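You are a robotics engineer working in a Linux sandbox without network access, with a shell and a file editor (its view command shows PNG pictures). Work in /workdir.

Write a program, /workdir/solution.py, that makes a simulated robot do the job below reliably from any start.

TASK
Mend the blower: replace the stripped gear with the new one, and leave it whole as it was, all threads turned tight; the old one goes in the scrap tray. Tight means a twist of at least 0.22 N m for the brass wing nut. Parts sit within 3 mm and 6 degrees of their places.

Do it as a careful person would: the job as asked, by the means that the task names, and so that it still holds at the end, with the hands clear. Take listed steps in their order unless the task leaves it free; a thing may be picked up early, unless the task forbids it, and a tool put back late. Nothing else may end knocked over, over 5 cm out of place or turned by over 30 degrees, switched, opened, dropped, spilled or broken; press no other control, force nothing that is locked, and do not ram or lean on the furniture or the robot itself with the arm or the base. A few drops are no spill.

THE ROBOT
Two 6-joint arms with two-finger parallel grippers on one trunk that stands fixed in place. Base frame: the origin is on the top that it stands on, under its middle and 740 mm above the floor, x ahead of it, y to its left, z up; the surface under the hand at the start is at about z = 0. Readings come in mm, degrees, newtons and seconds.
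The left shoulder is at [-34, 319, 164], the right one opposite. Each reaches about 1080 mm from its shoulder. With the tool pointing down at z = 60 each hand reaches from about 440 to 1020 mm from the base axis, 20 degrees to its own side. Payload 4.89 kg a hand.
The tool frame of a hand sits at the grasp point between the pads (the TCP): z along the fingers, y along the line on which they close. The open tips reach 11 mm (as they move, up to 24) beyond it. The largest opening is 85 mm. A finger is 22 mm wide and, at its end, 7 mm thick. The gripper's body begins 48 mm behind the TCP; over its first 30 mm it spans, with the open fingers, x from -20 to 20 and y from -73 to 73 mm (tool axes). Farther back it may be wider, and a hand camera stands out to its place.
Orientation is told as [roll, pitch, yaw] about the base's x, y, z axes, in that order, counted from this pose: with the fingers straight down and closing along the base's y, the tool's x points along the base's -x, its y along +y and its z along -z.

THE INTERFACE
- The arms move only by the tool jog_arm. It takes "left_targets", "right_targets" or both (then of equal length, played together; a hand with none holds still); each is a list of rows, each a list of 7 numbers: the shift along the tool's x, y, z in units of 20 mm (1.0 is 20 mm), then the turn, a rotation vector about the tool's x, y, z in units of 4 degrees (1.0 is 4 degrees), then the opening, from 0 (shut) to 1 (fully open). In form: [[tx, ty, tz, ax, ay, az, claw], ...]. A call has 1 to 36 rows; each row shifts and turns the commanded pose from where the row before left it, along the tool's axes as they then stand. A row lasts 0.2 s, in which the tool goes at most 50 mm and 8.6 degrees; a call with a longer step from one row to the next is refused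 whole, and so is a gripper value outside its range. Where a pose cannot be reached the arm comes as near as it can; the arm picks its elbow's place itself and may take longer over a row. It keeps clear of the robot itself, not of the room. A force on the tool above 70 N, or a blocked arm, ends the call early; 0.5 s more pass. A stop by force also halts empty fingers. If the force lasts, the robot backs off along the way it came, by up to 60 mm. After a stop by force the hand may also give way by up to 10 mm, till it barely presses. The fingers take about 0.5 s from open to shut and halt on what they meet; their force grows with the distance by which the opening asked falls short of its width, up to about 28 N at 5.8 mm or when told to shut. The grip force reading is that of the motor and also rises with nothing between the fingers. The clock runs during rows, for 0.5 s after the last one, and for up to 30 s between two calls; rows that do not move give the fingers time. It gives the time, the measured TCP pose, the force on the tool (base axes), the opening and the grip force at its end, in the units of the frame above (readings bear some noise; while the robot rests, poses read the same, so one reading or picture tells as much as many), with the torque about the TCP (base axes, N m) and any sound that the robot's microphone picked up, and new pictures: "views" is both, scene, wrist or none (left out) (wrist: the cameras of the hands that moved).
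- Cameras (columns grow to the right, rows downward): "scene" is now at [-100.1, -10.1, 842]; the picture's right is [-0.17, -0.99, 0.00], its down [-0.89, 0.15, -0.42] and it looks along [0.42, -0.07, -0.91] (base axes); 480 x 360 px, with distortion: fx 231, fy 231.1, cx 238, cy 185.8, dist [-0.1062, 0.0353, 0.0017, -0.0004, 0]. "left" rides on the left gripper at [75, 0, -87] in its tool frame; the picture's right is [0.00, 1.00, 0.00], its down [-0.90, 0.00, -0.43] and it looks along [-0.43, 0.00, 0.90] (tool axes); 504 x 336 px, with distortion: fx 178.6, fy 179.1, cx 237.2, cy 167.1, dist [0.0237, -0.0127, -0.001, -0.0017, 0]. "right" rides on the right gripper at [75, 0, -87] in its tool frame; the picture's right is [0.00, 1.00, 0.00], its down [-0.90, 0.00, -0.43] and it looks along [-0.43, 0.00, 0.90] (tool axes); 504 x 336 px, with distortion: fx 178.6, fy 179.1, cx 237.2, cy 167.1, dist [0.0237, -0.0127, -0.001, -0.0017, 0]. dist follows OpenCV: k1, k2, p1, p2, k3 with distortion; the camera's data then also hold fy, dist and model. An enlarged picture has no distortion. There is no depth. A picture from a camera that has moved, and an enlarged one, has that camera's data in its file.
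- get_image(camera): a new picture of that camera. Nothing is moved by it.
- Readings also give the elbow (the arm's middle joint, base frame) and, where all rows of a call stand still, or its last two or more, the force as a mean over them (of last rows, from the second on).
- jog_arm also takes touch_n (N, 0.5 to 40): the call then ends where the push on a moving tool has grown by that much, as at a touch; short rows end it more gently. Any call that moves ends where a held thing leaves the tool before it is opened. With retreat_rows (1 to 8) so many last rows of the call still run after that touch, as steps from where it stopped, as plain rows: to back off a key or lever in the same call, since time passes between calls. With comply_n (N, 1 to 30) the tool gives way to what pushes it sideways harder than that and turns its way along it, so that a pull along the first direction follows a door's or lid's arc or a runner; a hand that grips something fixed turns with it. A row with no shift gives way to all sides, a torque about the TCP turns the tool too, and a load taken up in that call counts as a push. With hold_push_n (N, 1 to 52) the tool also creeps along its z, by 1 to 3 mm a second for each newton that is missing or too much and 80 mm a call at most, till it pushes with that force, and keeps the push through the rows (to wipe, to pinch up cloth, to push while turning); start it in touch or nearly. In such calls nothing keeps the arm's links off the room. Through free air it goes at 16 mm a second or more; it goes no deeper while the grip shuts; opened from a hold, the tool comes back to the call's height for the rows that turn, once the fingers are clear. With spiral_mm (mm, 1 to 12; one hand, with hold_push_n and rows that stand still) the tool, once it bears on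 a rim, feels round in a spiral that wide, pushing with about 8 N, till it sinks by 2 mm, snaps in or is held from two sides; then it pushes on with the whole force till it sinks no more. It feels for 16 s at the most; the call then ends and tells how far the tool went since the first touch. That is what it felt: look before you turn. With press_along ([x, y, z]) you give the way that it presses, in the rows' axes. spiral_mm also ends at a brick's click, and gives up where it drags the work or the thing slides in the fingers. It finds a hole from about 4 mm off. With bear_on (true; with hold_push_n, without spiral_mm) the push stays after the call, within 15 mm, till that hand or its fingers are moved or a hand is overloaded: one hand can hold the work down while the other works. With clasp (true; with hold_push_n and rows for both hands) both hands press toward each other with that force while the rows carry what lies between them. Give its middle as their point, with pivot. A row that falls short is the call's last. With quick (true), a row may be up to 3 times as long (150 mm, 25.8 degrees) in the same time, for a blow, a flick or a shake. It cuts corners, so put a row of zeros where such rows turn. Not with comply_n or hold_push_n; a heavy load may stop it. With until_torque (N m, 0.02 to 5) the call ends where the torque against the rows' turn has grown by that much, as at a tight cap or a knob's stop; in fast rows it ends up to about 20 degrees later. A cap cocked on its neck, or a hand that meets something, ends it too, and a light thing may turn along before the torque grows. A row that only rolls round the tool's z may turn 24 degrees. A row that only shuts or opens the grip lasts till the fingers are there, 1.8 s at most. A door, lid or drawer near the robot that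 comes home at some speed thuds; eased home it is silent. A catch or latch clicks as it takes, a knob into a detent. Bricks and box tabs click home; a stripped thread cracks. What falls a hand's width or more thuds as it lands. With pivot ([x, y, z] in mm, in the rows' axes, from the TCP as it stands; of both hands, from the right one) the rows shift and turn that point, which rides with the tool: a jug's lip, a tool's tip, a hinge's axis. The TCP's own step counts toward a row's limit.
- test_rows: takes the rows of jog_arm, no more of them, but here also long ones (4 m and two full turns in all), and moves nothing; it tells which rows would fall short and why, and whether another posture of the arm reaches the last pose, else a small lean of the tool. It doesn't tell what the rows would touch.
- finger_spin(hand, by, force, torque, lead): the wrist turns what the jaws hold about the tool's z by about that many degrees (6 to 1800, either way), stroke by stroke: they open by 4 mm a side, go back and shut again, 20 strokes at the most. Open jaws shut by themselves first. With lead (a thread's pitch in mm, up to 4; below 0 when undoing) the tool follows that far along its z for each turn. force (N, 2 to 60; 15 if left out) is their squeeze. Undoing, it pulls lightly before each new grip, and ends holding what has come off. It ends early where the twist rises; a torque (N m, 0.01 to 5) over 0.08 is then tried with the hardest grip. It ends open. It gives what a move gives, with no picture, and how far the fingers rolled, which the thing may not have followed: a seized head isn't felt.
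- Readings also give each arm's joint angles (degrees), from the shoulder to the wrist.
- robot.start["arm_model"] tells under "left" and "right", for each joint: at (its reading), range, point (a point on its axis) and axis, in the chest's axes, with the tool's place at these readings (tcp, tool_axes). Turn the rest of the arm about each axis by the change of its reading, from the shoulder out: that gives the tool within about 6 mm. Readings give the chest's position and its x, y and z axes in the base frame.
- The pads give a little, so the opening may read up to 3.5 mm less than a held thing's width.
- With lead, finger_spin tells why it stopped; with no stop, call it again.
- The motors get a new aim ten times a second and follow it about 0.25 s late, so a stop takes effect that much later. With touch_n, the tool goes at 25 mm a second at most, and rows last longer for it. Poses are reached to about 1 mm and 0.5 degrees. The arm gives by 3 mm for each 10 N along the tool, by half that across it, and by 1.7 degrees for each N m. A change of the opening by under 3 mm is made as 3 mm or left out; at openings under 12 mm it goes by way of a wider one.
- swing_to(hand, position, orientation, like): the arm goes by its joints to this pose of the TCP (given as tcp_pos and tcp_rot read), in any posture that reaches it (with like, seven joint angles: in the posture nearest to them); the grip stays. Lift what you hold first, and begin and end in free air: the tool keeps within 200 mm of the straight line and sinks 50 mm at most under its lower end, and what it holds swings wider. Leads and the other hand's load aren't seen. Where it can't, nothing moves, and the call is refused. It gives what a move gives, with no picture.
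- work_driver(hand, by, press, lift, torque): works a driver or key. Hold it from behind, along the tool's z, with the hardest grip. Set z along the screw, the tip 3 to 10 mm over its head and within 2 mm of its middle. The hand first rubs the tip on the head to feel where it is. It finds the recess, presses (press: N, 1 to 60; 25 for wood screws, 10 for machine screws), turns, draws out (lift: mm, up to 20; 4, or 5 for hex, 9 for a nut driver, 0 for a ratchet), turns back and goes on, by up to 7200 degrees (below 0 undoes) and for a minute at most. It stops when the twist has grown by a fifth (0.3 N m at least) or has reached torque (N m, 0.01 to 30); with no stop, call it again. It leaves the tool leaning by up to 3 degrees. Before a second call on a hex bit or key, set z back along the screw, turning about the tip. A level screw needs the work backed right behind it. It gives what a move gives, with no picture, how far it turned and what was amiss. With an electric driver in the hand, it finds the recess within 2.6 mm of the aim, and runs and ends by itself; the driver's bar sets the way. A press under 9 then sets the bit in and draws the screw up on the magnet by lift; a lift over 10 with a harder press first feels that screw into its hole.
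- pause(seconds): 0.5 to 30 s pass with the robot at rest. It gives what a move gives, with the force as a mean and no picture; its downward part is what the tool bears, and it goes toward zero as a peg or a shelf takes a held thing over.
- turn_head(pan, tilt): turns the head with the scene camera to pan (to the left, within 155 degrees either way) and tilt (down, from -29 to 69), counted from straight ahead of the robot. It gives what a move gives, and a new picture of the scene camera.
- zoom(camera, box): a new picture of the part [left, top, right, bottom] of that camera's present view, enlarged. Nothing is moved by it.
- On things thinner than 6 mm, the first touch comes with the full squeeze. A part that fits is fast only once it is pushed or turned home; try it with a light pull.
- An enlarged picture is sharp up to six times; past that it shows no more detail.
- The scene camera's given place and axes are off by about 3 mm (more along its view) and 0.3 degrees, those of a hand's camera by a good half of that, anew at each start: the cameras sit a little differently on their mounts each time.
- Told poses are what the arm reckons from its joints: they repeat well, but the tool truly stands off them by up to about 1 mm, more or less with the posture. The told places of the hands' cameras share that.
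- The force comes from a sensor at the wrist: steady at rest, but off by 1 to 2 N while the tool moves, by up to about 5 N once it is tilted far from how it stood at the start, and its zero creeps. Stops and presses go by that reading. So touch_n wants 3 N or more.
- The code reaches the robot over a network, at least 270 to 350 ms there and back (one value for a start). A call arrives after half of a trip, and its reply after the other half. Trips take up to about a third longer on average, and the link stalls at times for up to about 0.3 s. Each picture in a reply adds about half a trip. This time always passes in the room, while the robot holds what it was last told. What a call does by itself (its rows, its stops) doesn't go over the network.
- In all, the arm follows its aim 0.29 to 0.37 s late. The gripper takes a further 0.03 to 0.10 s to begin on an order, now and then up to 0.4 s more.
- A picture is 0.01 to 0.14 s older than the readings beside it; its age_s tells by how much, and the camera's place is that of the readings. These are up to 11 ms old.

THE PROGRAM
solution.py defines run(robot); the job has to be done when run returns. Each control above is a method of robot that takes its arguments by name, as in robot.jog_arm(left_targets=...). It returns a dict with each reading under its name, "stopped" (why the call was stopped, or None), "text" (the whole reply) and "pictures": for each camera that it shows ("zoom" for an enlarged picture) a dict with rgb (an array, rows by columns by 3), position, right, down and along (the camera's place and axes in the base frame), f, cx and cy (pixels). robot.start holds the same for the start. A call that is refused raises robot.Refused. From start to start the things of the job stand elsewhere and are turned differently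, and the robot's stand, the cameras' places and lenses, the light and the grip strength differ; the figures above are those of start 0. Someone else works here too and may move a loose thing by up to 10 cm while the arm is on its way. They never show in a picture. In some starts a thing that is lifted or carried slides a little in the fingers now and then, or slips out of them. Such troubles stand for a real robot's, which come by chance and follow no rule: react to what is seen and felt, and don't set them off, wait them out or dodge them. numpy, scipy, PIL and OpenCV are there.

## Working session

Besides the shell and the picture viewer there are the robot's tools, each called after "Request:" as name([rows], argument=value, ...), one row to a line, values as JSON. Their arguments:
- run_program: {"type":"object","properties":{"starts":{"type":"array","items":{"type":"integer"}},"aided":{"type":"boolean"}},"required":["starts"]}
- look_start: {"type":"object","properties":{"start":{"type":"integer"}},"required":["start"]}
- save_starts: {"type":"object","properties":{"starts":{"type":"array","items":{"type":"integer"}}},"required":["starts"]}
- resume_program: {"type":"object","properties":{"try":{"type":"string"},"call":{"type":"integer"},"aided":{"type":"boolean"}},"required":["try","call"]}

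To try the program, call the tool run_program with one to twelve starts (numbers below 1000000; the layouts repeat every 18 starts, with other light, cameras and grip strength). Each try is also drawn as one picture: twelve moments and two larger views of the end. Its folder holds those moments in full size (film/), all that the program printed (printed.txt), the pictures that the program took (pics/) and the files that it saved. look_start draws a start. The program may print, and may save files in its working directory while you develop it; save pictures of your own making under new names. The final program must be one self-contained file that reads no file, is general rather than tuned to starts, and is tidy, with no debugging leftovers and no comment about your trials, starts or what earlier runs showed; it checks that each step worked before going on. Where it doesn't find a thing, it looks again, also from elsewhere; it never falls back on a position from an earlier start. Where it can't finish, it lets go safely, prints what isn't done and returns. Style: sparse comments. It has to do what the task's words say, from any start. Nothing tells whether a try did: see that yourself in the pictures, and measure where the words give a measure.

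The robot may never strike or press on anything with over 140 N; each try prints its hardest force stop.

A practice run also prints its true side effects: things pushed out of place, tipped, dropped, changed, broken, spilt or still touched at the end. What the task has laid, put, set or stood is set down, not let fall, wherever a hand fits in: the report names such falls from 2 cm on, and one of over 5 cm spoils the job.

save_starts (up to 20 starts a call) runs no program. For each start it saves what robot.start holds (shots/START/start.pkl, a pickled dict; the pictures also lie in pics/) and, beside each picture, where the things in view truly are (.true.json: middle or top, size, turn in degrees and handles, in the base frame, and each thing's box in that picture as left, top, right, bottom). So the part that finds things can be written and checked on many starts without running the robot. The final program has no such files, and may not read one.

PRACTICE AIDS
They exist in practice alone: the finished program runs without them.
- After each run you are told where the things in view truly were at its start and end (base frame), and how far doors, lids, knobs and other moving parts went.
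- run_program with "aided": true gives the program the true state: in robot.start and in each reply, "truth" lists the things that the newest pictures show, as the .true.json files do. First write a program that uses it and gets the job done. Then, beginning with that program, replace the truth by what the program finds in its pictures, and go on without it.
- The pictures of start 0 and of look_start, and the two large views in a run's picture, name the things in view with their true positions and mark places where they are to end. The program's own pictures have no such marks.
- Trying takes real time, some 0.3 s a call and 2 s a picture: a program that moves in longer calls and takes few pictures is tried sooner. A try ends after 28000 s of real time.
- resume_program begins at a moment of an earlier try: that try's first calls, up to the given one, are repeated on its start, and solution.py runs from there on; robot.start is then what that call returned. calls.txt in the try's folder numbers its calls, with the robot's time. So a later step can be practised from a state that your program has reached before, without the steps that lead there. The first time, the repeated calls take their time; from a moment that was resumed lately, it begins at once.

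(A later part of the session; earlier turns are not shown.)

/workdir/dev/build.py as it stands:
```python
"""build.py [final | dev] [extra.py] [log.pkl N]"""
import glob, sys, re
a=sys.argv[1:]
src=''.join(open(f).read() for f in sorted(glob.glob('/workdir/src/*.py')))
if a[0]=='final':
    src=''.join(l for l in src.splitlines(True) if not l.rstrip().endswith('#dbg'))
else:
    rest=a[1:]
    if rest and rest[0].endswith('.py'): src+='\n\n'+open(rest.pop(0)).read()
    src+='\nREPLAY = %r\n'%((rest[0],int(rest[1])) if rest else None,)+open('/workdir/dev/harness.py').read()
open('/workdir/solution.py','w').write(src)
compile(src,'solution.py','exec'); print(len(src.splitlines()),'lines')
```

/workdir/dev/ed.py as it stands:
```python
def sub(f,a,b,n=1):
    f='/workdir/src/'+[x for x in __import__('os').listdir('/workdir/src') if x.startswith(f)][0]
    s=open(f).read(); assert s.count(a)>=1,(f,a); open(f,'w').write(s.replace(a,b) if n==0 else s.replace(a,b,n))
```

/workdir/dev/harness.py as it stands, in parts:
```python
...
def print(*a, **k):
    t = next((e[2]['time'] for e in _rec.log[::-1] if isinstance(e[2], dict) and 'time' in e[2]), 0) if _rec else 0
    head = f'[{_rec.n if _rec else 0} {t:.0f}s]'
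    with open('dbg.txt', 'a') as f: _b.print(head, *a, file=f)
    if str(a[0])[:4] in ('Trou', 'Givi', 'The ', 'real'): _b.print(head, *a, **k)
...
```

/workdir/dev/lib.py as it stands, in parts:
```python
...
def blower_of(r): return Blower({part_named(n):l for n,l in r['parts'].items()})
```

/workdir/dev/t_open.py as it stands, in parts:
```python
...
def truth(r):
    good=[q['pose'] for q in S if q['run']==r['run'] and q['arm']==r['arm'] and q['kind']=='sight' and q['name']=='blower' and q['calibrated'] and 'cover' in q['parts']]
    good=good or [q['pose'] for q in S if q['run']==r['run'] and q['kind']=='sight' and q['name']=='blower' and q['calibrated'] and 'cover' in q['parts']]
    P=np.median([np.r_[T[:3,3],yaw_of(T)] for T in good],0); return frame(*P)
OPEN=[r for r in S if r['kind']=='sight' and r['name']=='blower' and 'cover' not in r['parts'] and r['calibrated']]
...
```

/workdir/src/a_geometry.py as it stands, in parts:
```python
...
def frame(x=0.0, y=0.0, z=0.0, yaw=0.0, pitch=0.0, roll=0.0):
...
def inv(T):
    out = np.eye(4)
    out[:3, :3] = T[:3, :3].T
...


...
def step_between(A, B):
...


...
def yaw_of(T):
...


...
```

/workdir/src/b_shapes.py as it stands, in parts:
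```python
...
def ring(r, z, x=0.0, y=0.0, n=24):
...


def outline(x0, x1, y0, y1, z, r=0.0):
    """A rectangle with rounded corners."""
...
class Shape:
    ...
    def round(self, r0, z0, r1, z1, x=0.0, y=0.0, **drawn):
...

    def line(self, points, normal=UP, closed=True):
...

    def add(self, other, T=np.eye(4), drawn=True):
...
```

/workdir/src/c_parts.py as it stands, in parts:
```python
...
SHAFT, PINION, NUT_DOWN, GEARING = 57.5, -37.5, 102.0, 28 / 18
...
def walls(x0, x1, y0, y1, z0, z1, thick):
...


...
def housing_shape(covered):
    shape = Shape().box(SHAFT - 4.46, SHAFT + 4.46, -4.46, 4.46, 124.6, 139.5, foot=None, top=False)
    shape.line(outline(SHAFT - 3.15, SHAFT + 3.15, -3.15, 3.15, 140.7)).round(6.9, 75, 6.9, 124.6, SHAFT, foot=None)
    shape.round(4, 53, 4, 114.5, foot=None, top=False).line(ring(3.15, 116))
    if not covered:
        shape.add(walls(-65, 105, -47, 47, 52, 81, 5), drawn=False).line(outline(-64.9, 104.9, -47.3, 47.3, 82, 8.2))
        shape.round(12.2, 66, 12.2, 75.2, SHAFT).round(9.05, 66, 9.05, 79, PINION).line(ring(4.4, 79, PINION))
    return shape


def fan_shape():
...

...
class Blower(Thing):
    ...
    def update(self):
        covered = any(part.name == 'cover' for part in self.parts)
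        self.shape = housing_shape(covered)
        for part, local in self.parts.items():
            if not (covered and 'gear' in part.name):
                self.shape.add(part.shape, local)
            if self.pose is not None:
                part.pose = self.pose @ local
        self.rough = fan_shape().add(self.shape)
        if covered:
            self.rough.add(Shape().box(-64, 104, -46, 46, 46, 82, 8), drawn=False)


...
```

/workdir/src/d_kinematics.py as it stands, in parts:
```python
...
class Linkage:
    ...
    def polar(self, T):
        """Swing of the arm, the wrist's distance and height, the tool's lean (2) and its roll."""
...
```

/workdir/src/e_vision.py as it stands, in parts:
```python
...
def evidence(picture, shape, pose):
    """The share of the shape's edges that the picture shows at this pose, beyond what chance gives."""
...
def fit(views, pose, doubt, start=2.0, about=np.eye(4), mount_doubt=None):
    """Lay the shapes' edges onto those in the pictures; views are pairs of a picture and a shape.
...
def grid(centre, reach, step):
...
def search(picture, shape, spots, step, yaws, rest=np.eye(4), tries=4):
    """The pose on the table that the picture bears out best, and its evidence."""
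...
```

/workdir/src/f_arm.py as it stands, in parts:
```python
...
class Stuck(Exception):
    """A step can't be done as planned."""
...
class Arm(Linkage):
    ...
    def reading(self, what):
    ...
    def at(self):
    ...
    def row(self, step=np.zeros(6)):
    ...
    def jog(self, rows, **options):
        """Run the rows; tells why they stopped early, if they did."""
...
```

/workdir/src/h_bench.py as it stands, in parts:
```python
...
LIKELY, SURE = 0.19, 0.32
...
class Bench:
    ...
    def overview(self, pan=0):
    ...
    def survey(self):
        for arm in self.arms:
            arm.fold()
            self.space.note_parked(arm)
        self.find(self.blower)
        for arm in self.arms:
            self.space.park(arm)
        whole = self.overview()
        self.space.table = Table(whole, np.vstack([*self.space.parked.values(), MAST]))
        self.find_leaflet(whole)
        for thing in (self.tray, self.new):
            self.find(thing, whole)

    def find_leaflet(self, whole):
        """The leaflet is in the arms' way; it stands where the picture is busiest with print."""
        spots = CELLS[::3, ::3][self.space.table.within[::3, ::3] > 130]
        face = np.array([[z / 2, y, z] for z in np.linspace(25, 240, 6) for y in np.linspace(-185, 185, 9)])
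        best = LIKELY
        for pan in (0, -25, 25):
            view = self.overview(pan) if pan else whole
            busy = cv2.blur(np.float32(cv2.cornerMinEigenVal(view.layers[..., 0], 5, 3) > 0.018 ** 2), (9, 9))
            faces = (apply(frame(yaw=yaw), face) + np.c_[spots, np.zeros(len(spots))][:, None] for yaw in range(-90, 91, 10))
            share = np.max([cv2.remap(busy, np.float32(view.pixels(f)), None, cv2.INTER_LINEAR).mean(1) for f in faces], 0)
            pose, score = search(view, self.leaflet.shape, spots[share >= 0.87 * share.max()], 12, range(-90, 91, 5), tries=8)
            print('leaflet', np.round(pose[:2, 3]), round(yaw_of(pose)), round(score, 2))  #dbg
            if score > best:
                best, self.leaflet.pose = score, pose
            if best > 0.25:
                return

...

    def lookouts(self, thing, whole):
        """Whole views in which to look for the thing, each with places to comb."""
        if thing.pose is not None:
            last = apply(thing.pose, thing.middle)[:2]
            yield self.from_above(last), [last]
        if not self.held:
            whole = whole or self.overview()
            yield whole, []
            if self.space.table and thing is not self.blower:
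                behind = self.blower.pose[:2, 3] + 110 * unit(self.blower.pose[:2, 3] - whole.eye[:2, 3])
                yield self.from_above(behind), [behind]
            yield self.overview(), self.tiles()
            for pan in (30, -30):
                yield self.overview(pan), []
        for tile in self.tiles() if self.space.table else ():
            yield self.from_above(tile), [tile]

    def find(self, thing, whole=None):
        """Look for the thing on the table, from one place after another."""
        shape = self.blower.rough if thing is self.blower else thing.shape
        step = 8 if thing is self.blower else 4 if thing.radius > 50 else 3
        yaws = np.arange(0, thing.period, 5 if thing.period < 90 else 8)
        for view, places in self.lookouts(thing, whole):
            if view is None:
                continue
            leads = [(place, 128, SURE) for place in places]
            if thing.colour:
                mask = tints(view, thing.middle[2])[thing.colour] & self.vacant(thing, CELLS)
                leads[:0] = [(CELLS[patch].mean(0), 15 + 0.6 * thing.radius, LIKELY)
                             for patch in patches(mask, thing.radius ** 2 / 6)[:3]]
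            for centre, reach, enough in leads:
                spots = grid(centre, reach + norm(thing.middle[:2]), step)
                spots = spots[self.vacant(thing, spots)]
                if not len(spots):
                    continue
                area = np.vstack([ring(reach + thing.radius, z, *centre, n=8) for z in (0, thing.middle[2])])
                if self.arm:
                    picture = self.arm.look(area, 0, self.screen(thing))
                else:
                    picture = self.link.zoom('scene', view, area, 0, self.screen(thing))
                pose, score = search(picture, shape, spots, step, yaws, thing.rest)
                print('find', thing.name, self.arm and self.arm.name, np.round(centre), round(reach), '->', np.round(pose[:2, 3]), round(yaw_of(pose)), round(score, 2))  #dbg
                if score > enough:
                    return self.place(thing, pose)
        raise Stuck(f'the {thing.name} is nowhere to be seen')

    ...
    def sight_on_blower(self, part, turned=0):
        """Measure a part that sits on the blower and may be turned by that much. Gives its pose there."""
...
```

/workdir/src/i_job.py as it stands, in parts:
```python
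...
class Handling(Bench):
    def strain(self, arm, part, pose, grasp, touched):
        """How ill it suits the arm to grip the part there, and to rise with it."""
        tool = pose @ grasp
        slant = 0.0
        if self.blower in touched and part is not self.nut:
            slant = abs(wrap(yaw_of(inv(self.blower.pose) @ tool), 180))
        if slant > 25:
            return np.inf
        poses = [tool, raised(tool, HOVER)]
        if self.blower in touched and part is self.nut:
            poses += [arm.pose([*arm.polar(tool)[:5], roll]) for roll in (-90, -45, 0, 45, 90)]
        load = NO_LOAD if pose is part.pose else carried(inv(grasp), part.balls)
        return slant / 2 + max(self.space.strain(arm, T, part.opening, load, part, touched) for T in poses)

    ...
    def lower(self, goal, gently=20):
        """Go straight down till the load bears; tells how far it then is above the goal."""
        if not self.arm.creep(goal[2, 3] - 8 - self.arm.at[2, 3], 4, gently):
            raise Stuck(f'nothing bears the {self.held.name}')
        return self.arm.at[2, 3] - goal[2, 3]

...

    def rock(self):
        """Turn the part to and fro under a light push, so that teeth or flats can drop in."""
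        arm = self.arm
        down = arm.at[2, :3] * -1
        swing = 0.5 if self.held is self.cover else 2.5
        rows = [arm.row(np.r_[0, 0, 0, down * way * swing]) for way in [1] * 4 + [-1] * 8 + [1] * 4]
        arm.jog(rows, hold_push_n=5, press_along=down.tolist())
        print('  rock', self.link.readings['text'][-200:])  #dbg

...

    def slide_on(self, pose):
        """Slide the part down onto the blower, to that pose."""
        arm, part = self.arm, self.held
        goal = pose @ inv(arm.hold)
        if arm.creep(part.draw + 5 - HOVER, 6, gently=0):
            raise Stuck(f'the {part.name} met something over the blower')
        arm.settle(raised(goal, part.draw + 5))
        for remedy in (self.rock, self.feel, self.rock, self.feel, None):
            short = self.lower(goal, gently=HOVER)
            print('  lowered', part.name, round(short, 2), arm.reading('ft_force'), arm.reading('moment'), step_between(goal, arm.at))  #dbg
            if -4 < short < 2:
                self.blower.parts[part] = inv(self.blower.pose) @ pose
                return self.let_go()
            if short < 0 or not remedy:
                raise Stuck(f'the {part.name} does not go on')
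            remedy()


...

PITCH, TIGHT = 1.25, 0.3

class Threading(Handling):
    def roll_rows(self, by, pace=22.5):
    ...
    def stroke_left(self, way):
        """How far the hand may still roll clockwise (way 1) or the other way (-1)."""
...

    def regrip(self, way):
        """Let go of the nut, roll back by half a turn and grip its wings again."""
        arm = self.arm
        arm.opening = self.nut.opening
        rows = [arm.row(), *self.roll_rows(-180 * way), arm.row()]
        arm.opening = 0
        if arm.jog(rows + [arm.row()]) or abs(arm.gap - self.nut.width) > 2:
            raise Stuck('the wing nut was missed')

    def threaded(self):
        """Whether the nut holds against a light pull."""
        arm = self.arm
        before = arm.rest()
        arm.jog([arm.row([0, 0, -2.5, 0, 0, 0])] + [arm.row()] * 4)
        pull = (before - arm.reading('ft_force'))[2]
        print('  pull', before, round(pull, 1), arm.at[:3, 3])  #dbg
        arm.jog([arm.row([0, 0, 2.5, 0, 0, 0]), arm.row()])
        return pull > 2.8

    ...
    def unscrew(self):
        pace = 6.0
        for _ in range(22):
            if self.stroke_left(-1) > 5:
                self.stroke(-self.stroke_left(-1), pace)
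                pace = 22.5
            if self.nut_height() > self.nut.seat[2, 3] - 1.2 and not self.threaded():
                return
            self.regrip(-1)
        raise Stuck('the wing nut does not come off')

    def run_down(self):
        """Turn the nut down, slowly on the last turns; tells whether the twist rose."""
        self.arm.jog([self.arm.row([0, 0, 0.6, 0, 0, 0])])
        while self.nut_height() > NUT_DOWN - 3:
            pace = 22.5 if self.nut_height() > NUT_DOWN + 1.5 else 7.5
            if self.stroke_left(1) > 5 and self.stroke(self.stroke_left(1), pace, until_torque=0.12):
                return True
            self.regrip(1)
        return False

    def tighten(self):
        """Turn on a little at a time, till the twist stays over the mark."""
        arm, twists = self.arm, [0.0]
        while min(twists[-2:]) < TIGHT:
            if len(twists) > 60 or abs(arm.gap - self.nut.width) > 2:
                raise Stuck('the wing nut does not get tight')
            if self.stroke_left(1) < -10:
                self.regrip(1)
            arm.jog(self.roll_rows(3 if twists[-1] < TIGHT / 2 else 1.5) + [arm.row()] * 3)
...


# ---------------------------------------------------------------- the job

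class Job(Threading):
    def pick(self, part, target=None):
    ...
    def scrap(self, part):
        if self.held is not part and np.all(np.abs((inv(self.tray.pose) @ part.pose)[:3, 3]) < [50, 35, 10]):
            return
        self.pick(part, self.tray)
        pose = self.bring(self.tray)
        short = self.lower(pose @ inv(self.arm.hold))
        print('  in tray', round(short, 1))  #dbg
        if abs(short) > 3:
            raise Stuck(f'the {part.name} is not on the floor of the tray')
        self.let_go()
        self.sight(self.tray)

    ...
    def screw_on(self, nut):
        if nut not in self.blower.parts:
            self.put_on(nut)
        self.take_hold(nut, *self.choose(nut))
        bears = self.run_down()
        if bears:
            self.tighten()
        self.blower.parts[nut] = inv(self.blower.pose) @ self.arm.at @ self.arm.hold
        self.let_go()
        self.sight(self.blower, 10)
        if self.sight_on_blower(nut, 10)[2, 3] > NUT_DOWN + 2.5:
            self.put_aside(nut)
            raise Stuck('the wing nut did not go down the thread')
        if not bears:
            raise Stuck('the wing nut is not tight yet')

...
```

View /tmp/m.png

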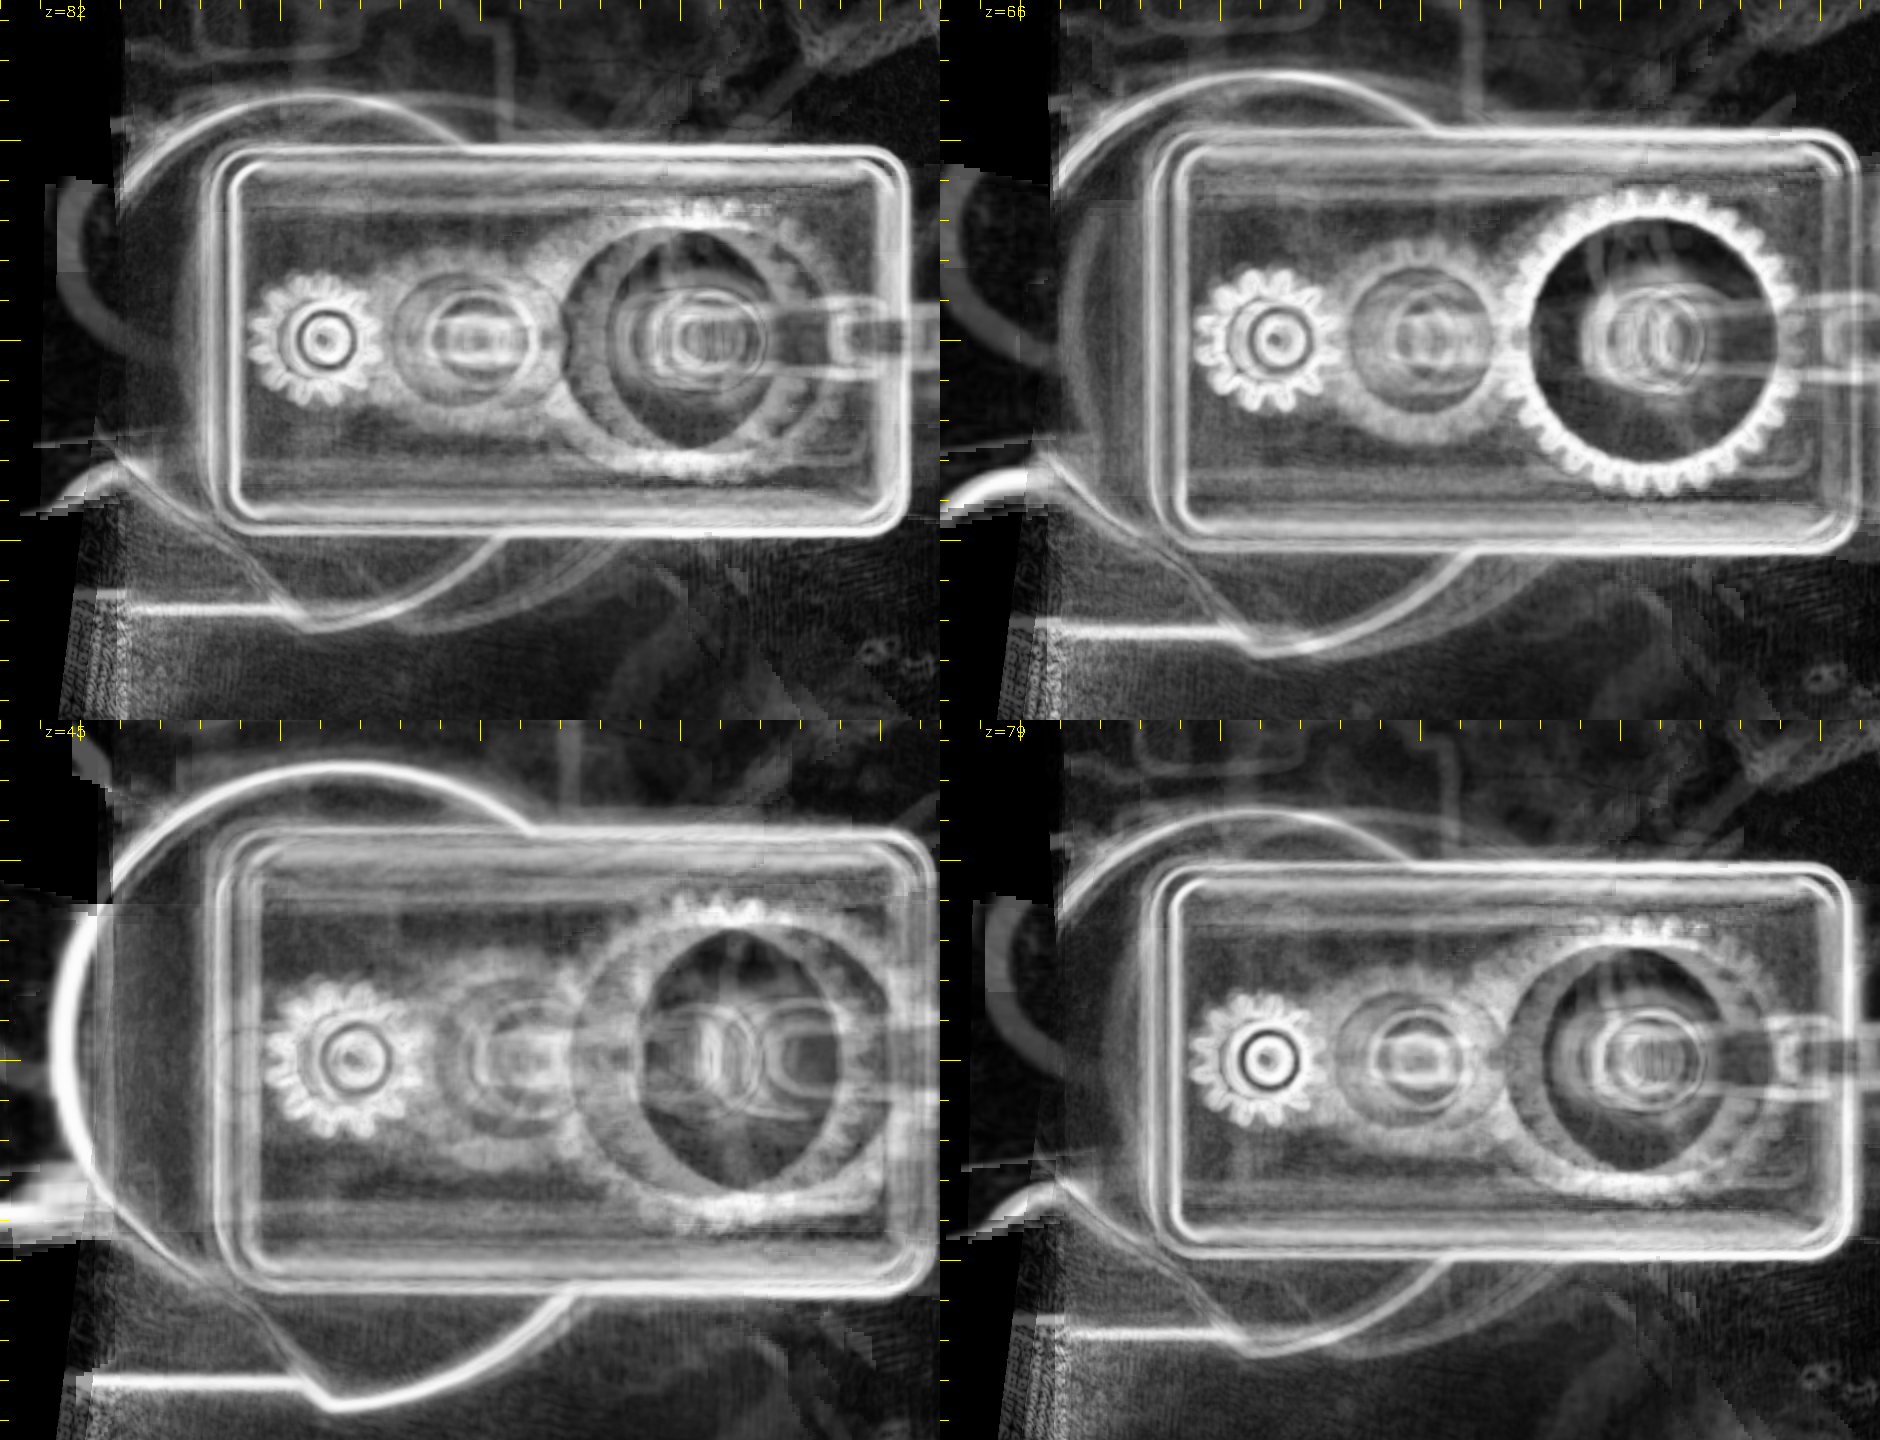

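```bash
cd /workdir/dev && cat > t_open2.py <<'E'
from t_open import *
import t_open, lib
G=lib.__dict__
orig=housing_shape
def variant(o=(-66.3,106,47.6),i=(-61.5,101.5,43.1),z=81.5,roots=True,inner=True):
    def f(covered):
        if covered: return orig(True)
        shape=orig(True)
        shape.add(walls(-65, 105, -47, 47, 52, 80, 3), drawn=False).line(outline(o[0],o[1],-o[2],o[2],z,9))
        if inner: shape.line(outline(i[0],i[1],-i[2],i[2],z,5))
        shape.round(12.2, 66, 12.2, 75.2, SHAFT).round(9.05, 66, 9.05, 79, PINION).line(ring(4.4, 79, PINION))
        if roots: shape.line(ring(32.15,66,SHAFT,n=36)).line(ring(12.15,66,PINION))
        return shape
    return f
def do(r,reach=25):
    b=blower_of(r); p=r['pic']; pose=truth(r)@frame(2,-2,0,1)
    step=1.5+b.radius/80
    pose,_=search(p,b.shape,grid(pose[:2,3],reach,step),step,yaw_of(pose)+np.array([0,-5,5]))
    pose=fit([(p,b.shape)],pose,[3,3,.3,.15,.15,4])
    return np.r_[step_between(truth(r),pose)[[0,1,5]],evidence(p,b.shape,pose)]
if __name__=='__main__':
  R=[]
  for name,f in (('orig',orig),('both',variant()),('noroots',variant(roots=False)),('noinner',variant(inner=False))):
    G['housing_shape']=f
    R.append(np.array([do(r) for r in OPEN])); E=R[-1]
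    print(name,'rms',np.sqrt((E[:,:3]**2).mean(0)),'max',np.abs(E[:,:3]).max(0),'ev',E[:,3].min().round(2),E[:,3].mean().round(2))
  for k,r in enumerate(OPEN): print(r['run'][-3:],r['arm'],r['n'],r['held'],list(r['parts']),R[0][k],R[1][k])
E
python t_open2.py
```

```text
orig rms [1.57 0.36 0.24] max [5.26 0.79 0.61] ev 0.27 0.37
both rms [0.53 0.45 0.23] max [0.79 1.24 0.54] ev 0.32 0.41
noroots rms [0.51 0.45 0.22] max [0.78 1.26 0.48] ev 0.3 0.39
noinner rms [0.6  0.38 0.23] max [1.16 0.87 0.65] ev 0.31 0.44
183 right 126 None ['stripped gear'] [0.18 0.18 0.19 0.33] [-0.47  0.22  0.15  0.34]
183 left 164 new gear [] [-3.97 -0.1   0.3   0.33] [ 0.28 -0.04  0.29  0.36]
183 left 175 None ['new gear'] [0.45 0.13 0.16 0.33] [0.64 0.07 0.19 0.36]
183 left 189 cover ['new gear'] [ 0.51 -0.61  0.09  0.48] [ 0.7  -0.9   0.13  0.49]
188 right 126 None ['stripped gear'] [ 0.36  0.53 -0.21  0.3 ] [ 0.67  0.51 -0.17  0.37]
188 right 159 new gear [] [1.45 0.22 0.05 0.47] [ 0.55  0.41 -0.04  0.45]
188 right 170 None ['new gear'] [ 1.03  0.35 -0.05  0.36] [0.62 0.44 0.04 0.37]
188 right 186 cover ['new gear'] [ 0.59  0.79 -0.14  0.27] [0.67 1.24 0.14 0.32]
189 right 111 None ['stripped gear'] [ 0.78 -0.05 -0.01  0.31] [ 0.02 -0.04 -0.06  0.33]
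189 left 157 new gear [] [-2.36 -0.08 -0.5   0.45] [-0.51 -0.17 -0.48  0.42]
189 left 169 None ['new gear'] [-0.39  0.16 -0.61  0.35] [-0.2   0.08 -0.54  0.4 ]
189 left 184 cover ['new gear'] [ 0.24  0.36 -0.34  0.38] [ 0.16 -0.06 -0.47  0.42]
191 left 118 None ['stripped gear'] [-0.13 -0.3  -0.33  0.33] [-0.2  -0.21 -0.25  0.37]
191 left 149 new gear [] [-1.41 -0.25 -0.15  0.42] [-0.68 -0.22 -0.07  0.39]
191 left 155 None ['new gear'] [-0.38 -0.07 -0.28  0.37] [-0.49 -0.06 -0.2   0.4 ]
191 left 172 cover ['new gear'] [-0.59 -0.15 -0.02  0.4 ] [-0.52 -0.34 -0.06  0.45]
194 left 114 None ['stripped gear'] [-1.09  0.26  0.21  0.33] [-0.61  0.21  0.25  0.39]
194 left 151 new gear [] [-5.26  0.28 -0.05  0.39] [-0.79  0.37  0.06  0.48]
194 left 163 None ['new gear'] [-0.75  0.36  0.11  0.37] [-0.72  0.38  0.17  0.44]
194 left 208 cover ['new gear'] [-0.88  0.43  0.11  0.4 ] [-0.75  0.22  0.07  0.43]
195 left 125 None ['stripped gear'] [ 0.18 -0.58  0.05  0.3 ] [ 0.64 -0.58  0.12  0.39]
195 left 157 new gear [] [-0.63 -0.49  0.13  0.43] [ 0.24 -0.53  0.14  0.48]
195 left 165 None ['new gear'] [ 0.18 -0.48  0.07  0.4 ] [ 0.36 -0.51  0.24  0.46]
195 left 182 cover ['new gear'] [-0.19 -0.13  0.27  0.4 ] [ 0.07 -0.58  0.19  0.42]
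```

```bash
cd /workdir/dev && python - <<'E'
from ed import sub
sub('c_',"""        shape.add(walls(-65, 105, -47, 47, 52, 81, 5), drawn=False).line(outline(-64.9, 104.9, -47.3, 47.3, 82, 8.2))
        shape.round(12.2, 66, 12.2, 75.2, SHAFT).round(9.05, 66, 9.05, 79, PINION).line(ring(4.4, 79, PINION))
""","""        shape.add(walls(-65, 105, -47, 47, 52, 80, 3), drawn=False)
        shape.line(outline(-66.3, 106, -47.6, 47.6, 81.5, 9)).line(outline(-61.5, 101.5, -43.1, 43.1, 81.5, 5))
        shape.round(12.2, 66, 12.2, 75.2, SHAFT).line(ring(32.15, 66, SHAFT, n=36))
        shape.round(9.05, 66, 9.05, 79, PINION).line(ring(4.4, 79, PINION)).line(ring(12.15, 66, PINION))
""")
sub('c_',"""        self.shape = housing_shape(covered)
        for part, local in self.parts.items():
            if not (covered and 'gear' in part.name):
                self.shape.add(part.shape, local)
""","""        self.shape, self.rough = housing_shape(covered), fan_shape().add(housing_shape(covered))
        for part, local in self.parts.items():
            if not (covered and 'gear' in part.name):
                # The crank may stand turned, so it doesn't serve to measure the housing.
                self.shape.add(part.shape, local, drawn=part.name != 'crank')
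                self.rough.add(part.shape, local)
""")
sub('c_',"""        self.rough = fan_shape().add(self.shape)
""","")
sub('h_',"""            self.find(thing, whole)
""","""            self.find(thing)
""")
sub('h_',"def lookouts(self, thing, whole):","def lookouts(self, thing):")
sub('h_',"whole = whole or self.overview()","whole = self.overview()")
sub('h_',"def find(self, thing, whole=None):","def find(self, thing):")
sub('h_',"self.lookouts(thing, whole)","self.lookouts(thing)")
sub('h_',"if best > 0.25:","if best > SURE:")
sub('i_',"for roll in (-90, -45, 0, 45, 90)","for roll in (-110, -55, 0, 55, 110)")
sub('i_',"self.arm.at[2, 3], 4, gently):","self.arm.at[2, 3], 6, gently):")
sub('i_',"""    def rock(self):""","""    def push(self, rows=None, **options):
        arm = self.arm
        arm.jog(rows or [arm.row()] * 3, hold_push_n=8, press_along=(-arm.at[2, :3]).tolist(), **options)
        print('  push', len(rows or []), options, arm.reading('ft_force'), self.link.readings['stopped'])  #dbg

    def rock(self):""")
s=open('../src/i_job.py').read()
i=s.index("        down = arm.at[2, :3] * -1"); j=s.index("    def slide_on")
s=s[:i]+'''        turn = np.r_[0, 0, 0, arm.at[2, :3] * (0.5 if self.held is self.cover else 2.5)]
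        self.push([arm.row(turn * way) for way in [1] * 4 + [-1] * 8 + [1] * 6 + [-1] * 2])

    def feel(self):
        """Feel round for the hole."""
        self.push(spiral_mm=3)

'''+s[j:]
i=s.index("    def tighten(self):"); j=s.index("\n\n# ---------------------------------------------------------------- the job")
s=s[:i]+'''    def tighten(self):
        """Lay the fingers across the wings, where they can't slide off, and turn till the twist stays over the mark."""
        arm, twists = self.arm, [0.0]
        self.reset_fingers(-65 if self.stroke_left(-1) > 45 else 115, FORK)
        while min(twists[-2:]) < TIGHT:
            if len(twists) > 30:
                raise Stuck('the wing nut does not get tight')
            arm.jog(self.roll_rows(3.5 if twists[-1] < TIGHT / 2 else 2) + [arm.row()] * 3)
            twists.append(arm.reading('moment')[2] - arm.idle_twist)
            print('   twist', round(arm.polar(arm.at)[5], 1), arm.reading('ft_force'), arm.reading('moment'), arm.gap, self.link.readings['stopped'])  #dbg
        print('  twists', np.array(twists), arm.idle_twist, arm.gap)  #dbg
'''+s[j:]
i=s.index("    def regrip(self"); j=s.index("    def threaded")
s=s[:i]+'''    def reset_fingers(self, roll, opening):
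        """Let go of the nut, roll the hand and close it again to that opening."""
        arm = self.arm
        arm.opening = self.nut.opening
        rows = [arm.row(), *self.roll_rows(roll), arm.row()]
        arm.opening = opening
        if arm.jog(rows + [arm.row()]) or abs(arm.gap - (opening or self.nut.width)) > 3:
            raise Stuck('the wing nut was missed')

'''+s[j:]
s=s.replace("self.regrip(-1)","self.reset_fingers(180, 0)").replace("self.regrip(1)","self.reset_fingers(-180, 0)")
s=s.replace("PITCH, TIGHT = 1.25, 0.3","PITCH, FORK, TIGHT = 1.25, 21.0, 0.3")
open('../src/i_job.py','w').write(s)
sub('i_',"(self.rock, self.feel, self.rock, self.feel, None)","(self.push, self.feel, self.rock, self.feel, self.rock, None)")
sub('i_',"if -4 < short < 2:","if -4 < short < 3:")
sub('i_',"if abs(short) > 3:","if short > 6:")
sub('i_',"self.sight_on_blower(nut, 10)[2, 3]","self.sight_on_blower(nut, 90)[2, 3]")
sub('i_',"""        self.blower.parts[nut] = inv(self.blower.pose) @ self.arm.at @ self.arm.hold
""","""        self.blower.parts[nut] = frame(z=NUT_DOWN)
""")
E
cd .. && python dev/build.py dev
```

```text
1685 lines
```

Request:
run_program(starts=[195,198,199,200,202,203,204,205,208,211,214,215])

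```text
start 195: the program ran to its end; ended at 643 s after 284 calls; force stops 0; side effects: none; picture: runs/016_start195/film.png
truly, at the start (base frame, mm): blower housing middle [235.0, -116.0, 58.0], turned -49.0 degrees; new gear middle [285.0, -354.0, 13.0], turned -90.0 degrees; crank wheel middle [280.0, -178.0, 97.0], turned -46.0 degrees; gear cover middle [256.0, -150.0, 92.0], turned -49.0 degrees; hand crank middle [310.0, -209.0, 153.0], turned -46.0 degrees; brass wing nut middle [242.0, -134.0, 113.0], turned -49.0 degrees; scrap tray top [296.0, 132.0, 4.0], turned 180.0 degrees; leaflet middle [622.0, -238.0, 133.0], turned -93.0 degrees; scrap tray middle [296.0, 132.0, 12.0], turned 180.0 degrees
truly, at the end (base frame, mm): blower housing middle [235.0, -116.0, 58.0], turned -49.0 degrees; new gear middle [242.0, -134.0, 67.0], turned -73.0 degrees; crank wheel middle [280.0, -178.0, 97.0], turned -46.0 degrees; gear cover middle [255.0, -149.0, 92.0], turned -49.0 degrees; hand crank middle [309.0, -209.0, 153.0], turned -46.0 degrees; brass wing nut middle [242.0, -134.0, 112.0], turned -79.0 degrees; stripped gear middle [273.0, 133.0, 17.0], turned -40.0 degrees; scrap tray top [296.0, 132.0, 4.0], turned 180.0 degrees
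[282 637s] The blower is mended.
[284 643s] real 1003 cpu 32

start 198: the program ran to its end; ended at 665 s after 281 calls; force stops 0; side effects: none; picture: runs/016_start198/film.png
truly, at the start (base frame, mm): blower housing middle [225.0, -198.0, 58.0], turned -84.0 degrees; new gear middle [290.0, -425.0, 13.0], turned -108.0 degrees; crank wheel middle [226.0, -274.0, 97.0], turned -84.0 degrees; gear cover middle [222.0, -237.0, 92.0], turned -84.0 degrees; hand crank middle [230.0, -317.0, 153.0], turned -84.0 degrees; brass wing nut middle [220.0, -217.0, 113.0], turned -84.0 degrees; scrap tray top [327.0, 320.0, 4.0], turned -90.0 degrees; leaflet middle [598.0, -369.0, 133.0], turned -86.0 degrees
truly, at the end (base frame, mm): blower housing middle [225.0, -198.0, 58.0], turned -84.0 degrees; new gear middle [220.0, -217.0, 67.0], turned -85.0 degrees; crank wheel middle [226.0, -274.0, 97.0], turned -84.0 degrees; gear cover middle [222.0, -236.0, 92.0], turned -85.0 degrees; hand crank middle [230.0, -317.0, 153.0], turned -84.0 degrees; brass wing nut middle [220.0, -217.0, 112.0], turned -109.0 degrees; stripped gear middle [326.0, 319.0, 17.0], turned 10.0 degrees; scrap tray top [327.0, 320.0, 4.0], turned -90.0 degrees
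[279 658s] The blower is mended.
[281 665s] real 1036 cpu 37

start 199: the program ran to its end; ended at 723 s after 301 calls; force stops 0; side effects: none; picture: runs/016_start199/film.png
truly, at the start (base frame, mm): blower housing middle [307.0, -86.0, 58.0], turned -46.0 degrees; new gear middle [419.0, -315.0, 13.0], turned -43.0 degrees; crank wheel middle [355.0, -145.0, 97.0], turned -46.0 degrees; gear cover middle [329.0, -118.0, 92.0], turned -46.0 degrees; hand crank middle [385.0, -176.0, 153.0], turned -46.0 degrees; brass wing nut middle [315.0, -103.0, 113.0], turned -46.0 degrees; scrap tray top [108.0, 77.0, 4.0], turned -48.0 degrees; leaflet middle [581.0, -25.0, 133.0], turned -41.0 degrees
truly, at the end (base frame, mm): blower housing middle [307.0, -86.0, 58.0], turned -46.0 degrees; new gear middle [315.0, -103.0, 67.0], turned -26.0 degrees; crank wheel middle [355.0, -145.0, 97.0], turned -46.0 degrees; gear cover middle [330.0, -118.0, 92.0], turned -46.0 degrees; hand crank middle [385.0, -176.0, 153.0], turned -46.0 degrees; brass wing nut middle [315.0, -103.0, 112.0], turned -70.0 degrees; stripped gear middle [121.0, 60.0, 17.0], turned 51.0 degrees; scrap tray top [108.0, 77.0, 4.0], turned -48.0 degrees
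[89 236s] Trouble: the wing nut has slipped out.
[124 304s] Trouble: the stripped gear has slid in the fingers.
[299 716s] The blower is mended.
[301 722s] real 1103 cpu 46

start 200: the program ran to its end; ended at 680 s after 293 calls; force stops 0; side effects: none; picture: runs/016_start200/film.png
truly, at the start (base frame, mm): blower housing middle [378.0, 157.0, 58.0], turned -143.0 degrees; new gear middle [259.0, -270.0, 13.0], turned -100.0 degrees; crank wheel middle [313.0, 117.0, 97.0], turned -143.0 degrees; gear cover middle [343.0, 140.0, 92.0], turned -143.0 degrees; hand crank middle [278.0, 92.0, 153.0], turned -143.0 degrees; brass wing nut middle [359.0, 152.0, 113.0], turned -143.0 degrees; scrap tray top [327.0, 420.0, 4.0], turned -90.0 degrees; scrap tray middle [327.0, 420.0, 12.0], turned -90.0 degrees; leaflet middle [619.0, -315.0, 133.0], turned -86.0 degrees
truly, at the end (base frame, mm): blower housing middle [378.0, 157.0, 58.0], turned -143.0 degrees; crank wheel middle [313.0, 118.0, 97.0], turned -143.0 degrees; gear cover middle [343.0, 140.0, 92.0], turned -143.0 degrees; hand crank middle [278.0, 92.0, 153.0], turned -143.0 degrees; brass wing nut middle [359.0, 152.0, 112.0], turned -173.0 degrees; stripped gear middle [327.0, 420.0, 17.0], turned -110.0 degrees; scrap tray top [327.0, 420.0, 4.0], turned -90.0 degrees
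[291 673s] The blower is mended.
[293 680s] real 967 cpu 36

start 202: the program ran to its end; ended at 473 s after 213 calls; force stops 0; side effects: none; picture: runs/016_start202/film.png
truly, at the start (base frame, mm): blower housing middle [328.0, 147.0, 58.0], turned -144.0 degrees; new gear middle [214.0, -368.0, 13.0], turned -89.0 degrees; crank wheel middle [263.0, 108.0, 97.0], turned -144.0 degrees; gear cover middle [293.0, 130.0, 92.0], turned -144.0 degrees; hand crank middle [228.0, 83.0, 153.0], turned -144.0 degrees; brass wing nut middle [310.0, 142.0, 113.0], turned -144.0 degrees; scrap tray top [327.0, 420.0, 4.0], turned -90.0 degrees; leaflet middle [645.0, -163.0, 133.0], turned -94.0 degrees
truly, at the end (base frame, mm): blower housing middle [328.0, 147.0, 58.0], turned -144.0 degrees; fan pinion middle [340.0, 164.0, 67.0], turned -144.0 degrees; new gear middle [309.0, 142.0, 67.0], turned 75.0 degrees; crank wheel middle [263.0, 108.0, 97.0], turned -144.0 degrees; gear cover middle [82.0, 167.0, 10.0], turned -92.0 degrees; hand crank middle [418.0, -60.0, 28.0], turned -150.0 degrees; brass wing nut middle [579.0, 159.0, 11.0], turned -65.0 degrees; stripped gear middle [328.0, 398.0, 17.0], turned 170.0 degrees; scrap tray top [327.0, 420.0, 4.0], turned -90.0 degrees
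[112 265s] Trouble: no clear way for the right arm.
[187 421s] Trouble: no clear way for the right arm.
[206 455s] Trouble: no clear way for the right arm.
[207 460s] Trouble: no clear way for the right arm.
[208 463s] Trouble: no clear way for the right arm.
[208 463s] Trouble: no clear way for the right arm.
[208 463s] Trouble: no clear way for the right arm.
[208 463s] Giving up, as no clear way for the right arm. Not done: put on the cover, tighten the wing nut, put on the crank.
[213 473s] real 687 cpu 29

start 203: the program ran to its end; ended at 625 s after 283 calls; force stops 0; side effects: none; picture: runs/016_start203/film.png
truly, at the start (base frame, mm): blower housing middle [207.0, 125.0, 58.0], turned -67.0 degrees; new gear middle [272.0, -359.0, 13.0], turned -93.0 degrees; crank wheel middle [231.0, 52.0, 97.0], turned -67.0 degrees; gear cover middle [216.0, 87.0, 92.0], turned -67.0 degrees; hand crank middle [248.0, 13.0, 153.0], turned -67.0 degrees; brass wing nut middle [208.0, 105.0, 113.0], turned -67.0 degrees; scrap tray top [277.0, 370.0, 4.0], turned -90.0 degrees; scrap tray middle [277.0, 370.0, 12.0], turned -90.0 degrees; leaflet middle [575.0, -353.0, 133.0], turned -94.0 degrees
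truly, at the end (base frame, mm): blower housing middle [207.0, 125.0, 58.0], turned -67.0 degrees; crank wheel middle [230.0, 52.0, 97.0], turned -67.0 degrees; gear cover middle [216.0, 86.0, 92.0], turned -67.0 degrees; hand crank middle [247.0, 13.0, 153.0], turned -67.0 degrees; brass wing nut middle [208.0, 105.0, 112.0], turned 88.0 degrees; stripped gear middle [276.0, 348.0, 17.0], turned -30.0 degrees; scrap tray top [277.0, 370.0, 4.0], turned -90.0 degrees
[281 619s] The blower is mended.
[283 625s] real 983 cpu 31

start 204: the program ran to its end; ended at 661 s after 294 calls; force stops 0; side effects: none; picture: runs/016_start204/film.png
truly, at the start (base frame, mm): blower housing middle [483.0, 159.0, 58.0], turned -150.0 degrees; new gear middle [166.0, -286.0, 13.0], turned -100.0 degrees; crank wheel middle [414.0, 127.0, 97.0], turned -150.0 degrees; gear cover middle [447.0, 145.0, 92.0], turned -150.0 degrees; hand crank middle [377.0, 106.0, 153.0], turned -150.0 degrees; brass wing nut middle [464.0, 155.0, 113.0], turned -150.0 degrees; scrap tray top [327.0, 420.0, 4.0], turned -90.0 degrees
truly, at the end (base frame, mm): blower housing middle [483.0, 158.0, 58.0], turned -150.0 degrees; crank wheel middle [414.0, 127.0, 97.0], turned -151.0 degrees; gear cover middle [447.0, 145.0, 92.0], turned -150.0 degrees; hand crank middle [377.0, 105.0, 153.0], turned -151.0 degrees; brass wing nut middle [464.0, 155.0, 112.0], turned 177.0 degrees; stripped gear middle [329.0, 420.0, 17.0], turned -104.0 degrees; scrap tray top [327.0, 420.0, 4.0], turned -90.0 degrees
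[132 298s] Trouble: the right hand did not arrive: it fell short.
[292 654s] The blower is mended.
[294 660s] real 1002 cpu 38

start 205: the program ran to its end; ended at 391 s after 162 calls; force stops 0; side effects: none; picture: runs/016_start205/film.png
truly, at the start (base frame, mm): blower housing middle [197.0, -184.0, 58.0], turned -77.0 degrees; new gear middle [265.0, -528.0, 13.0], turned -92.0 degrees; crank wheel middle [207.0, -259.0, 97.0], turned -77.0 degrees; gear cover middle [199.0, -222.0, 92.0], turned -77.0 degrees; hand crank middle [217.0, -301.0, 153.0], turned -77.0 degrees; brass wing nut middle [194.0, -203.0, 113.0], turned -77.0 degrees; scrap tray top [177.0, 270.0, 4.0], turned -90.0 degrees; leaflet middle [500.0, -444.0, 133.0], turned -98.0 degrees
truly, at the end (base frame, mm): blower housing middle [197.0, -184.0, 58.0], turned -77.0 degrees; fan pinion middle [186.0, -166.0, 67.0], turned -77.0 degrees; new gear middle [265.0, -528.0, 13.0], turned -92.0 degrees; crank wheel middle [207.0, -259.0, 97.0], turned -77.0 degrees; gear cover middle [500.0, 200.0, 10.0], turned 0.0 degrees; hand crank middle [401.0, -82.0, 28.0], turned -30.0 degrees; brass wing nut middle [379.0, 59.0, 11.0], turned -120.0 degrees; stripped gear middle [178.0, 270.0, 17.0], turned -110.0 degrees; scrap tray top [177.0, 270.0, 4.0], turned -90.0 degrees
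[102 249s] Trouble: the cover has slipped out.
[153 367s] Trouble: no clear way for the right arm.
[155 374s] Trouble: no clear way for the right arm.
[157 379s] Trouble: no clear way for the right arm.
[158 381s] Trouble: no clear way for the right arm.
[159 383s] Trouble: no clear way for the right arm.
[160 385s] Trouble: no clear way for the right arm.
[160 385s] Giving up, as no clear way for the right arm. Not done: put on the new gear, put on the cover, tighten the wing nut, put on the crank.
[162 391s] real 608 cpu 26

start 208: the program ran to its end; ended at 698 s after 302 calls; force stops 0; side effects: none; picture: runs/016_start208/film.png
truly, at the start (base frame, mm): blower housing middle [223.0, 28.0, 58.0], turned -87.0 degrees; new gear middle [262.0, -504.0, 13.0], turned -90.0 degrees; gear cover middle [219.0, -11.0, 92.0], turned -87.0 degrees; hand crank middle [223.0, -91.0, 153.0], turned -87.0 degrees; brass wing nut middle [217.0, 9.0, 113.0], turned -87.0 degrees; scrap tray top [177.0, 270.0, 4.0], turned -90.0 degrees; leaflet middle [441.0, -450.0, 133.0], turned -92.0 degrees
truly, at the end (base frame, mm): blower housing middle [223.0, 28.0, 58.0], turned -87.0 degrees; crank wheel middle [221.0, -48.0, 97.0], turned -82.0 degrees; gear cover middle [218.0, -11.0, 92.0], turned -87.0 degrees; hand crank middle [227.0, -91.0, 153.0], turned -82.0 degrees; brass wing nut middle [217.0, 9.0, 112.0], turned 70.0 degrees; stripped gear middle [178.0, 272.0, 17.0], turned -110.0 degrees; scrap tray top [177.0, 270.0, 4.0], turned -90.0 degrees
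[300 692s] The blower is mended.
[302 698s] real 1086 cpu 38

start 211: the program ran to its end; ended at 725 s after 318 calls; force stops 0; side effects: none; picture: runs/016_start211/film.png
truly, at the start (base frame, mm): blower housing middle [275.0, 140.0, 58.0], turned -118.0 degrees; new gear middle [168.0, -341.0, 13.0], turned -97.0 degrees; crank wheel middle [233.0, 77.0, 97.0], turned -118.0 degrees; gear cover middle [251.0, 110.0, 92.0], turned -118.0 degrees; hand crank middle [213.0, 39.0, 153.0], turned -118.0 degrees; brass wing nut middle [260.0, 127.0, 113.0], turned -118.0 degrees; scrap tray top [277.0, 420.0, 4.0], turned -90.0 degrees; leaflet middle [621.0, -185.0, 133.0], turned -91.0 degrees; scrap tray middle [277.0, 420.0, 12.0], turned -90.0 degrees
truly, at the end (base frame, mm): blower housing middle [275.0, 140.0, 58.0], turned -118.0 degrees; new gear middle [260.0, 128.0, 67.0], turned -159.0 degrees; crank wheel middle [233.0, 77.0, 97.0], turned -118.0 degrees; gear cover middle [251.0, 109.0, 92.0], turned -119.0 degrees; hand crank middle [213.0, 38.0, 153.0], turned -118.0 degrees; brass wing nut middle [260.0, 127.0, 112.0], turned -157.0 degrees; stripped gear middle [277.0, 397.0, 17.0], turned -110.0 degrees; scrap tray top [277.0, 420.0, 4.0], turned -90.0 degrees
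[161 369s] Trouble: the new gear has slipped out.
[316 718s] The blower is mended.
[318 724s] real 1067 cpu 38

start 214: the program ran to its end; ended at 699 s after 291 calls; force stops 0; side effects: none; picture: runs/016_start214/film.png
truly, at the start (base frame, mm): blower housing middle [191.0, -200.0, 58.0], turned -35.0 degrees; new gear middle [364.0, -338.0, 13.0], turned -76.0 degrees; crank wheel middle [250.0, -248.0, 97.0], turned -35.0 degrees; gear cover middle [219.0, -227.0, 92.0], turned -35.0 degrees; hand crank middle [285.0, -273.0, 153.0], turned -35.0 degrees; brass wing nut middle [203.0, -216.0, 113.0], turned -35.0 degrees; scrap tray top [272.0, 75.0, 4.0], turned -147.0 degrees; leaflet middle [591.0, -277.0, 133.0], turned -106.0 degrees
truly, at the end (base frame, mm): blower housing middle [191.0, -200.0, 58.0], turned -35.0 degrees; fan pinion middle [172.0, -194.0, 67.0], turned -35.0 degrees; new gear middle [203.0, -216.0, 67.0], turned -34.0 degrees; crank wheel middle [250.0, -248.0, 97.0], turned -35.0 degrees; gear cover middle [219.0, -227.0, 92.0], turned -35.0 degrees; hand crank middle [387.0, -286.0, 11.0], turned 168.0 degrees; brass wing nut middle [203.0, -216.0, 112.0], turned -61.0 degrees; stripped gear middle [254.0, 63.0, 17.0], turned -47.0 degrees; scrap tray top [272.0, 75.0, 4.0], turned -147.0 degrees
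[31 58s] Trouble: the crank has slipped out.
[125 325s] Trouble: the cover has slipped out.
[179 435s] Trouble: the cover is not where it was.
[283 681s] Trouble: the crank is out of reach.
[285 688s] Trouble: the crank is out of reach.
[286 690s] Trouble: the crank is out of reach.
[287 691s] Trouble: the crank is out of reach.
[288 692s] Trouble: the crank is out of reach.
[289 694s] Trouble: the crank is out of reach.
[289 694s] Giving up, as the crank is out of reach. Not done: put on the crank.
[291 698s] real 1064 cpu 87

start 215: the program ran to its end; ended at 286 s after 114 calls; force stops 0; side effects: none; picture: runs/016_start215/film.png
truly, at the start (base frame, mm): blower housing middle [214.0, -70.0, 58.0], turned -38.0 degrees; new gear middle [394.0, -208.0, 13.0], turned -60.0 degrees; crank wheel middle [270.0, -122.0, 97.0], turned -38.0 degrees; gear cover middle [240.0, -99.0, 92.0], turned -38.0 degrees; hand crank middle [304.0, -148.0, 153.0], turned -38.0 degrees; brass wing nut middle [224.0, -87.0, 113.0], turned -38.0 degrees; scrap tray top [14.0, 173.0, 4.0], turned 28.0 degrees; leaflet middle [496.0, 47.0, 133.0], turned -41.0 degrees; pipe rack middle [804.0, -709.0, 51.0], turned -45.0 degrees
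truly, at the end (base frame, mm): blower housing middle [213.0, -70.0, 58.0], turned -37.0 degrees; new gear middle [394.0, -208.0, 13.0], turned -60.0 degrees; crank wheel middle [270.0, -121.0, 97.0], turned -38.0 degrees; gear cover middle [240.0, -99.0, 92.0], turned -37.0 degrees; hand crank middle [262.0, -322.0, 28.0], turned -60.0 degrees; brass wing nut middle [60.0, -180.0, 11.0], turned 30.0 degrees; scrap tray top [14.0, 173.0, 4.0], turned 28.0 degrees
[108 266s] Trouble: no clear way for the left arm.
[109 270s] Trouble: no clear way for the left arm.
[109 270s] Trouble: no clear way for the left arm.
[109 270s] Trouble: no clear way for the left arm.
[109 270s] Trouble: no clear way for the left arm.
[109 270s] Trouble: no clear way for the left arm.
[109 270s] Giving up, as no clear way for the left arm. Not done: take off the cover, scrap the stripped gear, put on the new gear, put on the cover, tighten the wing nut, put on the crank.
[114 286s] real 491 cpu 14
```

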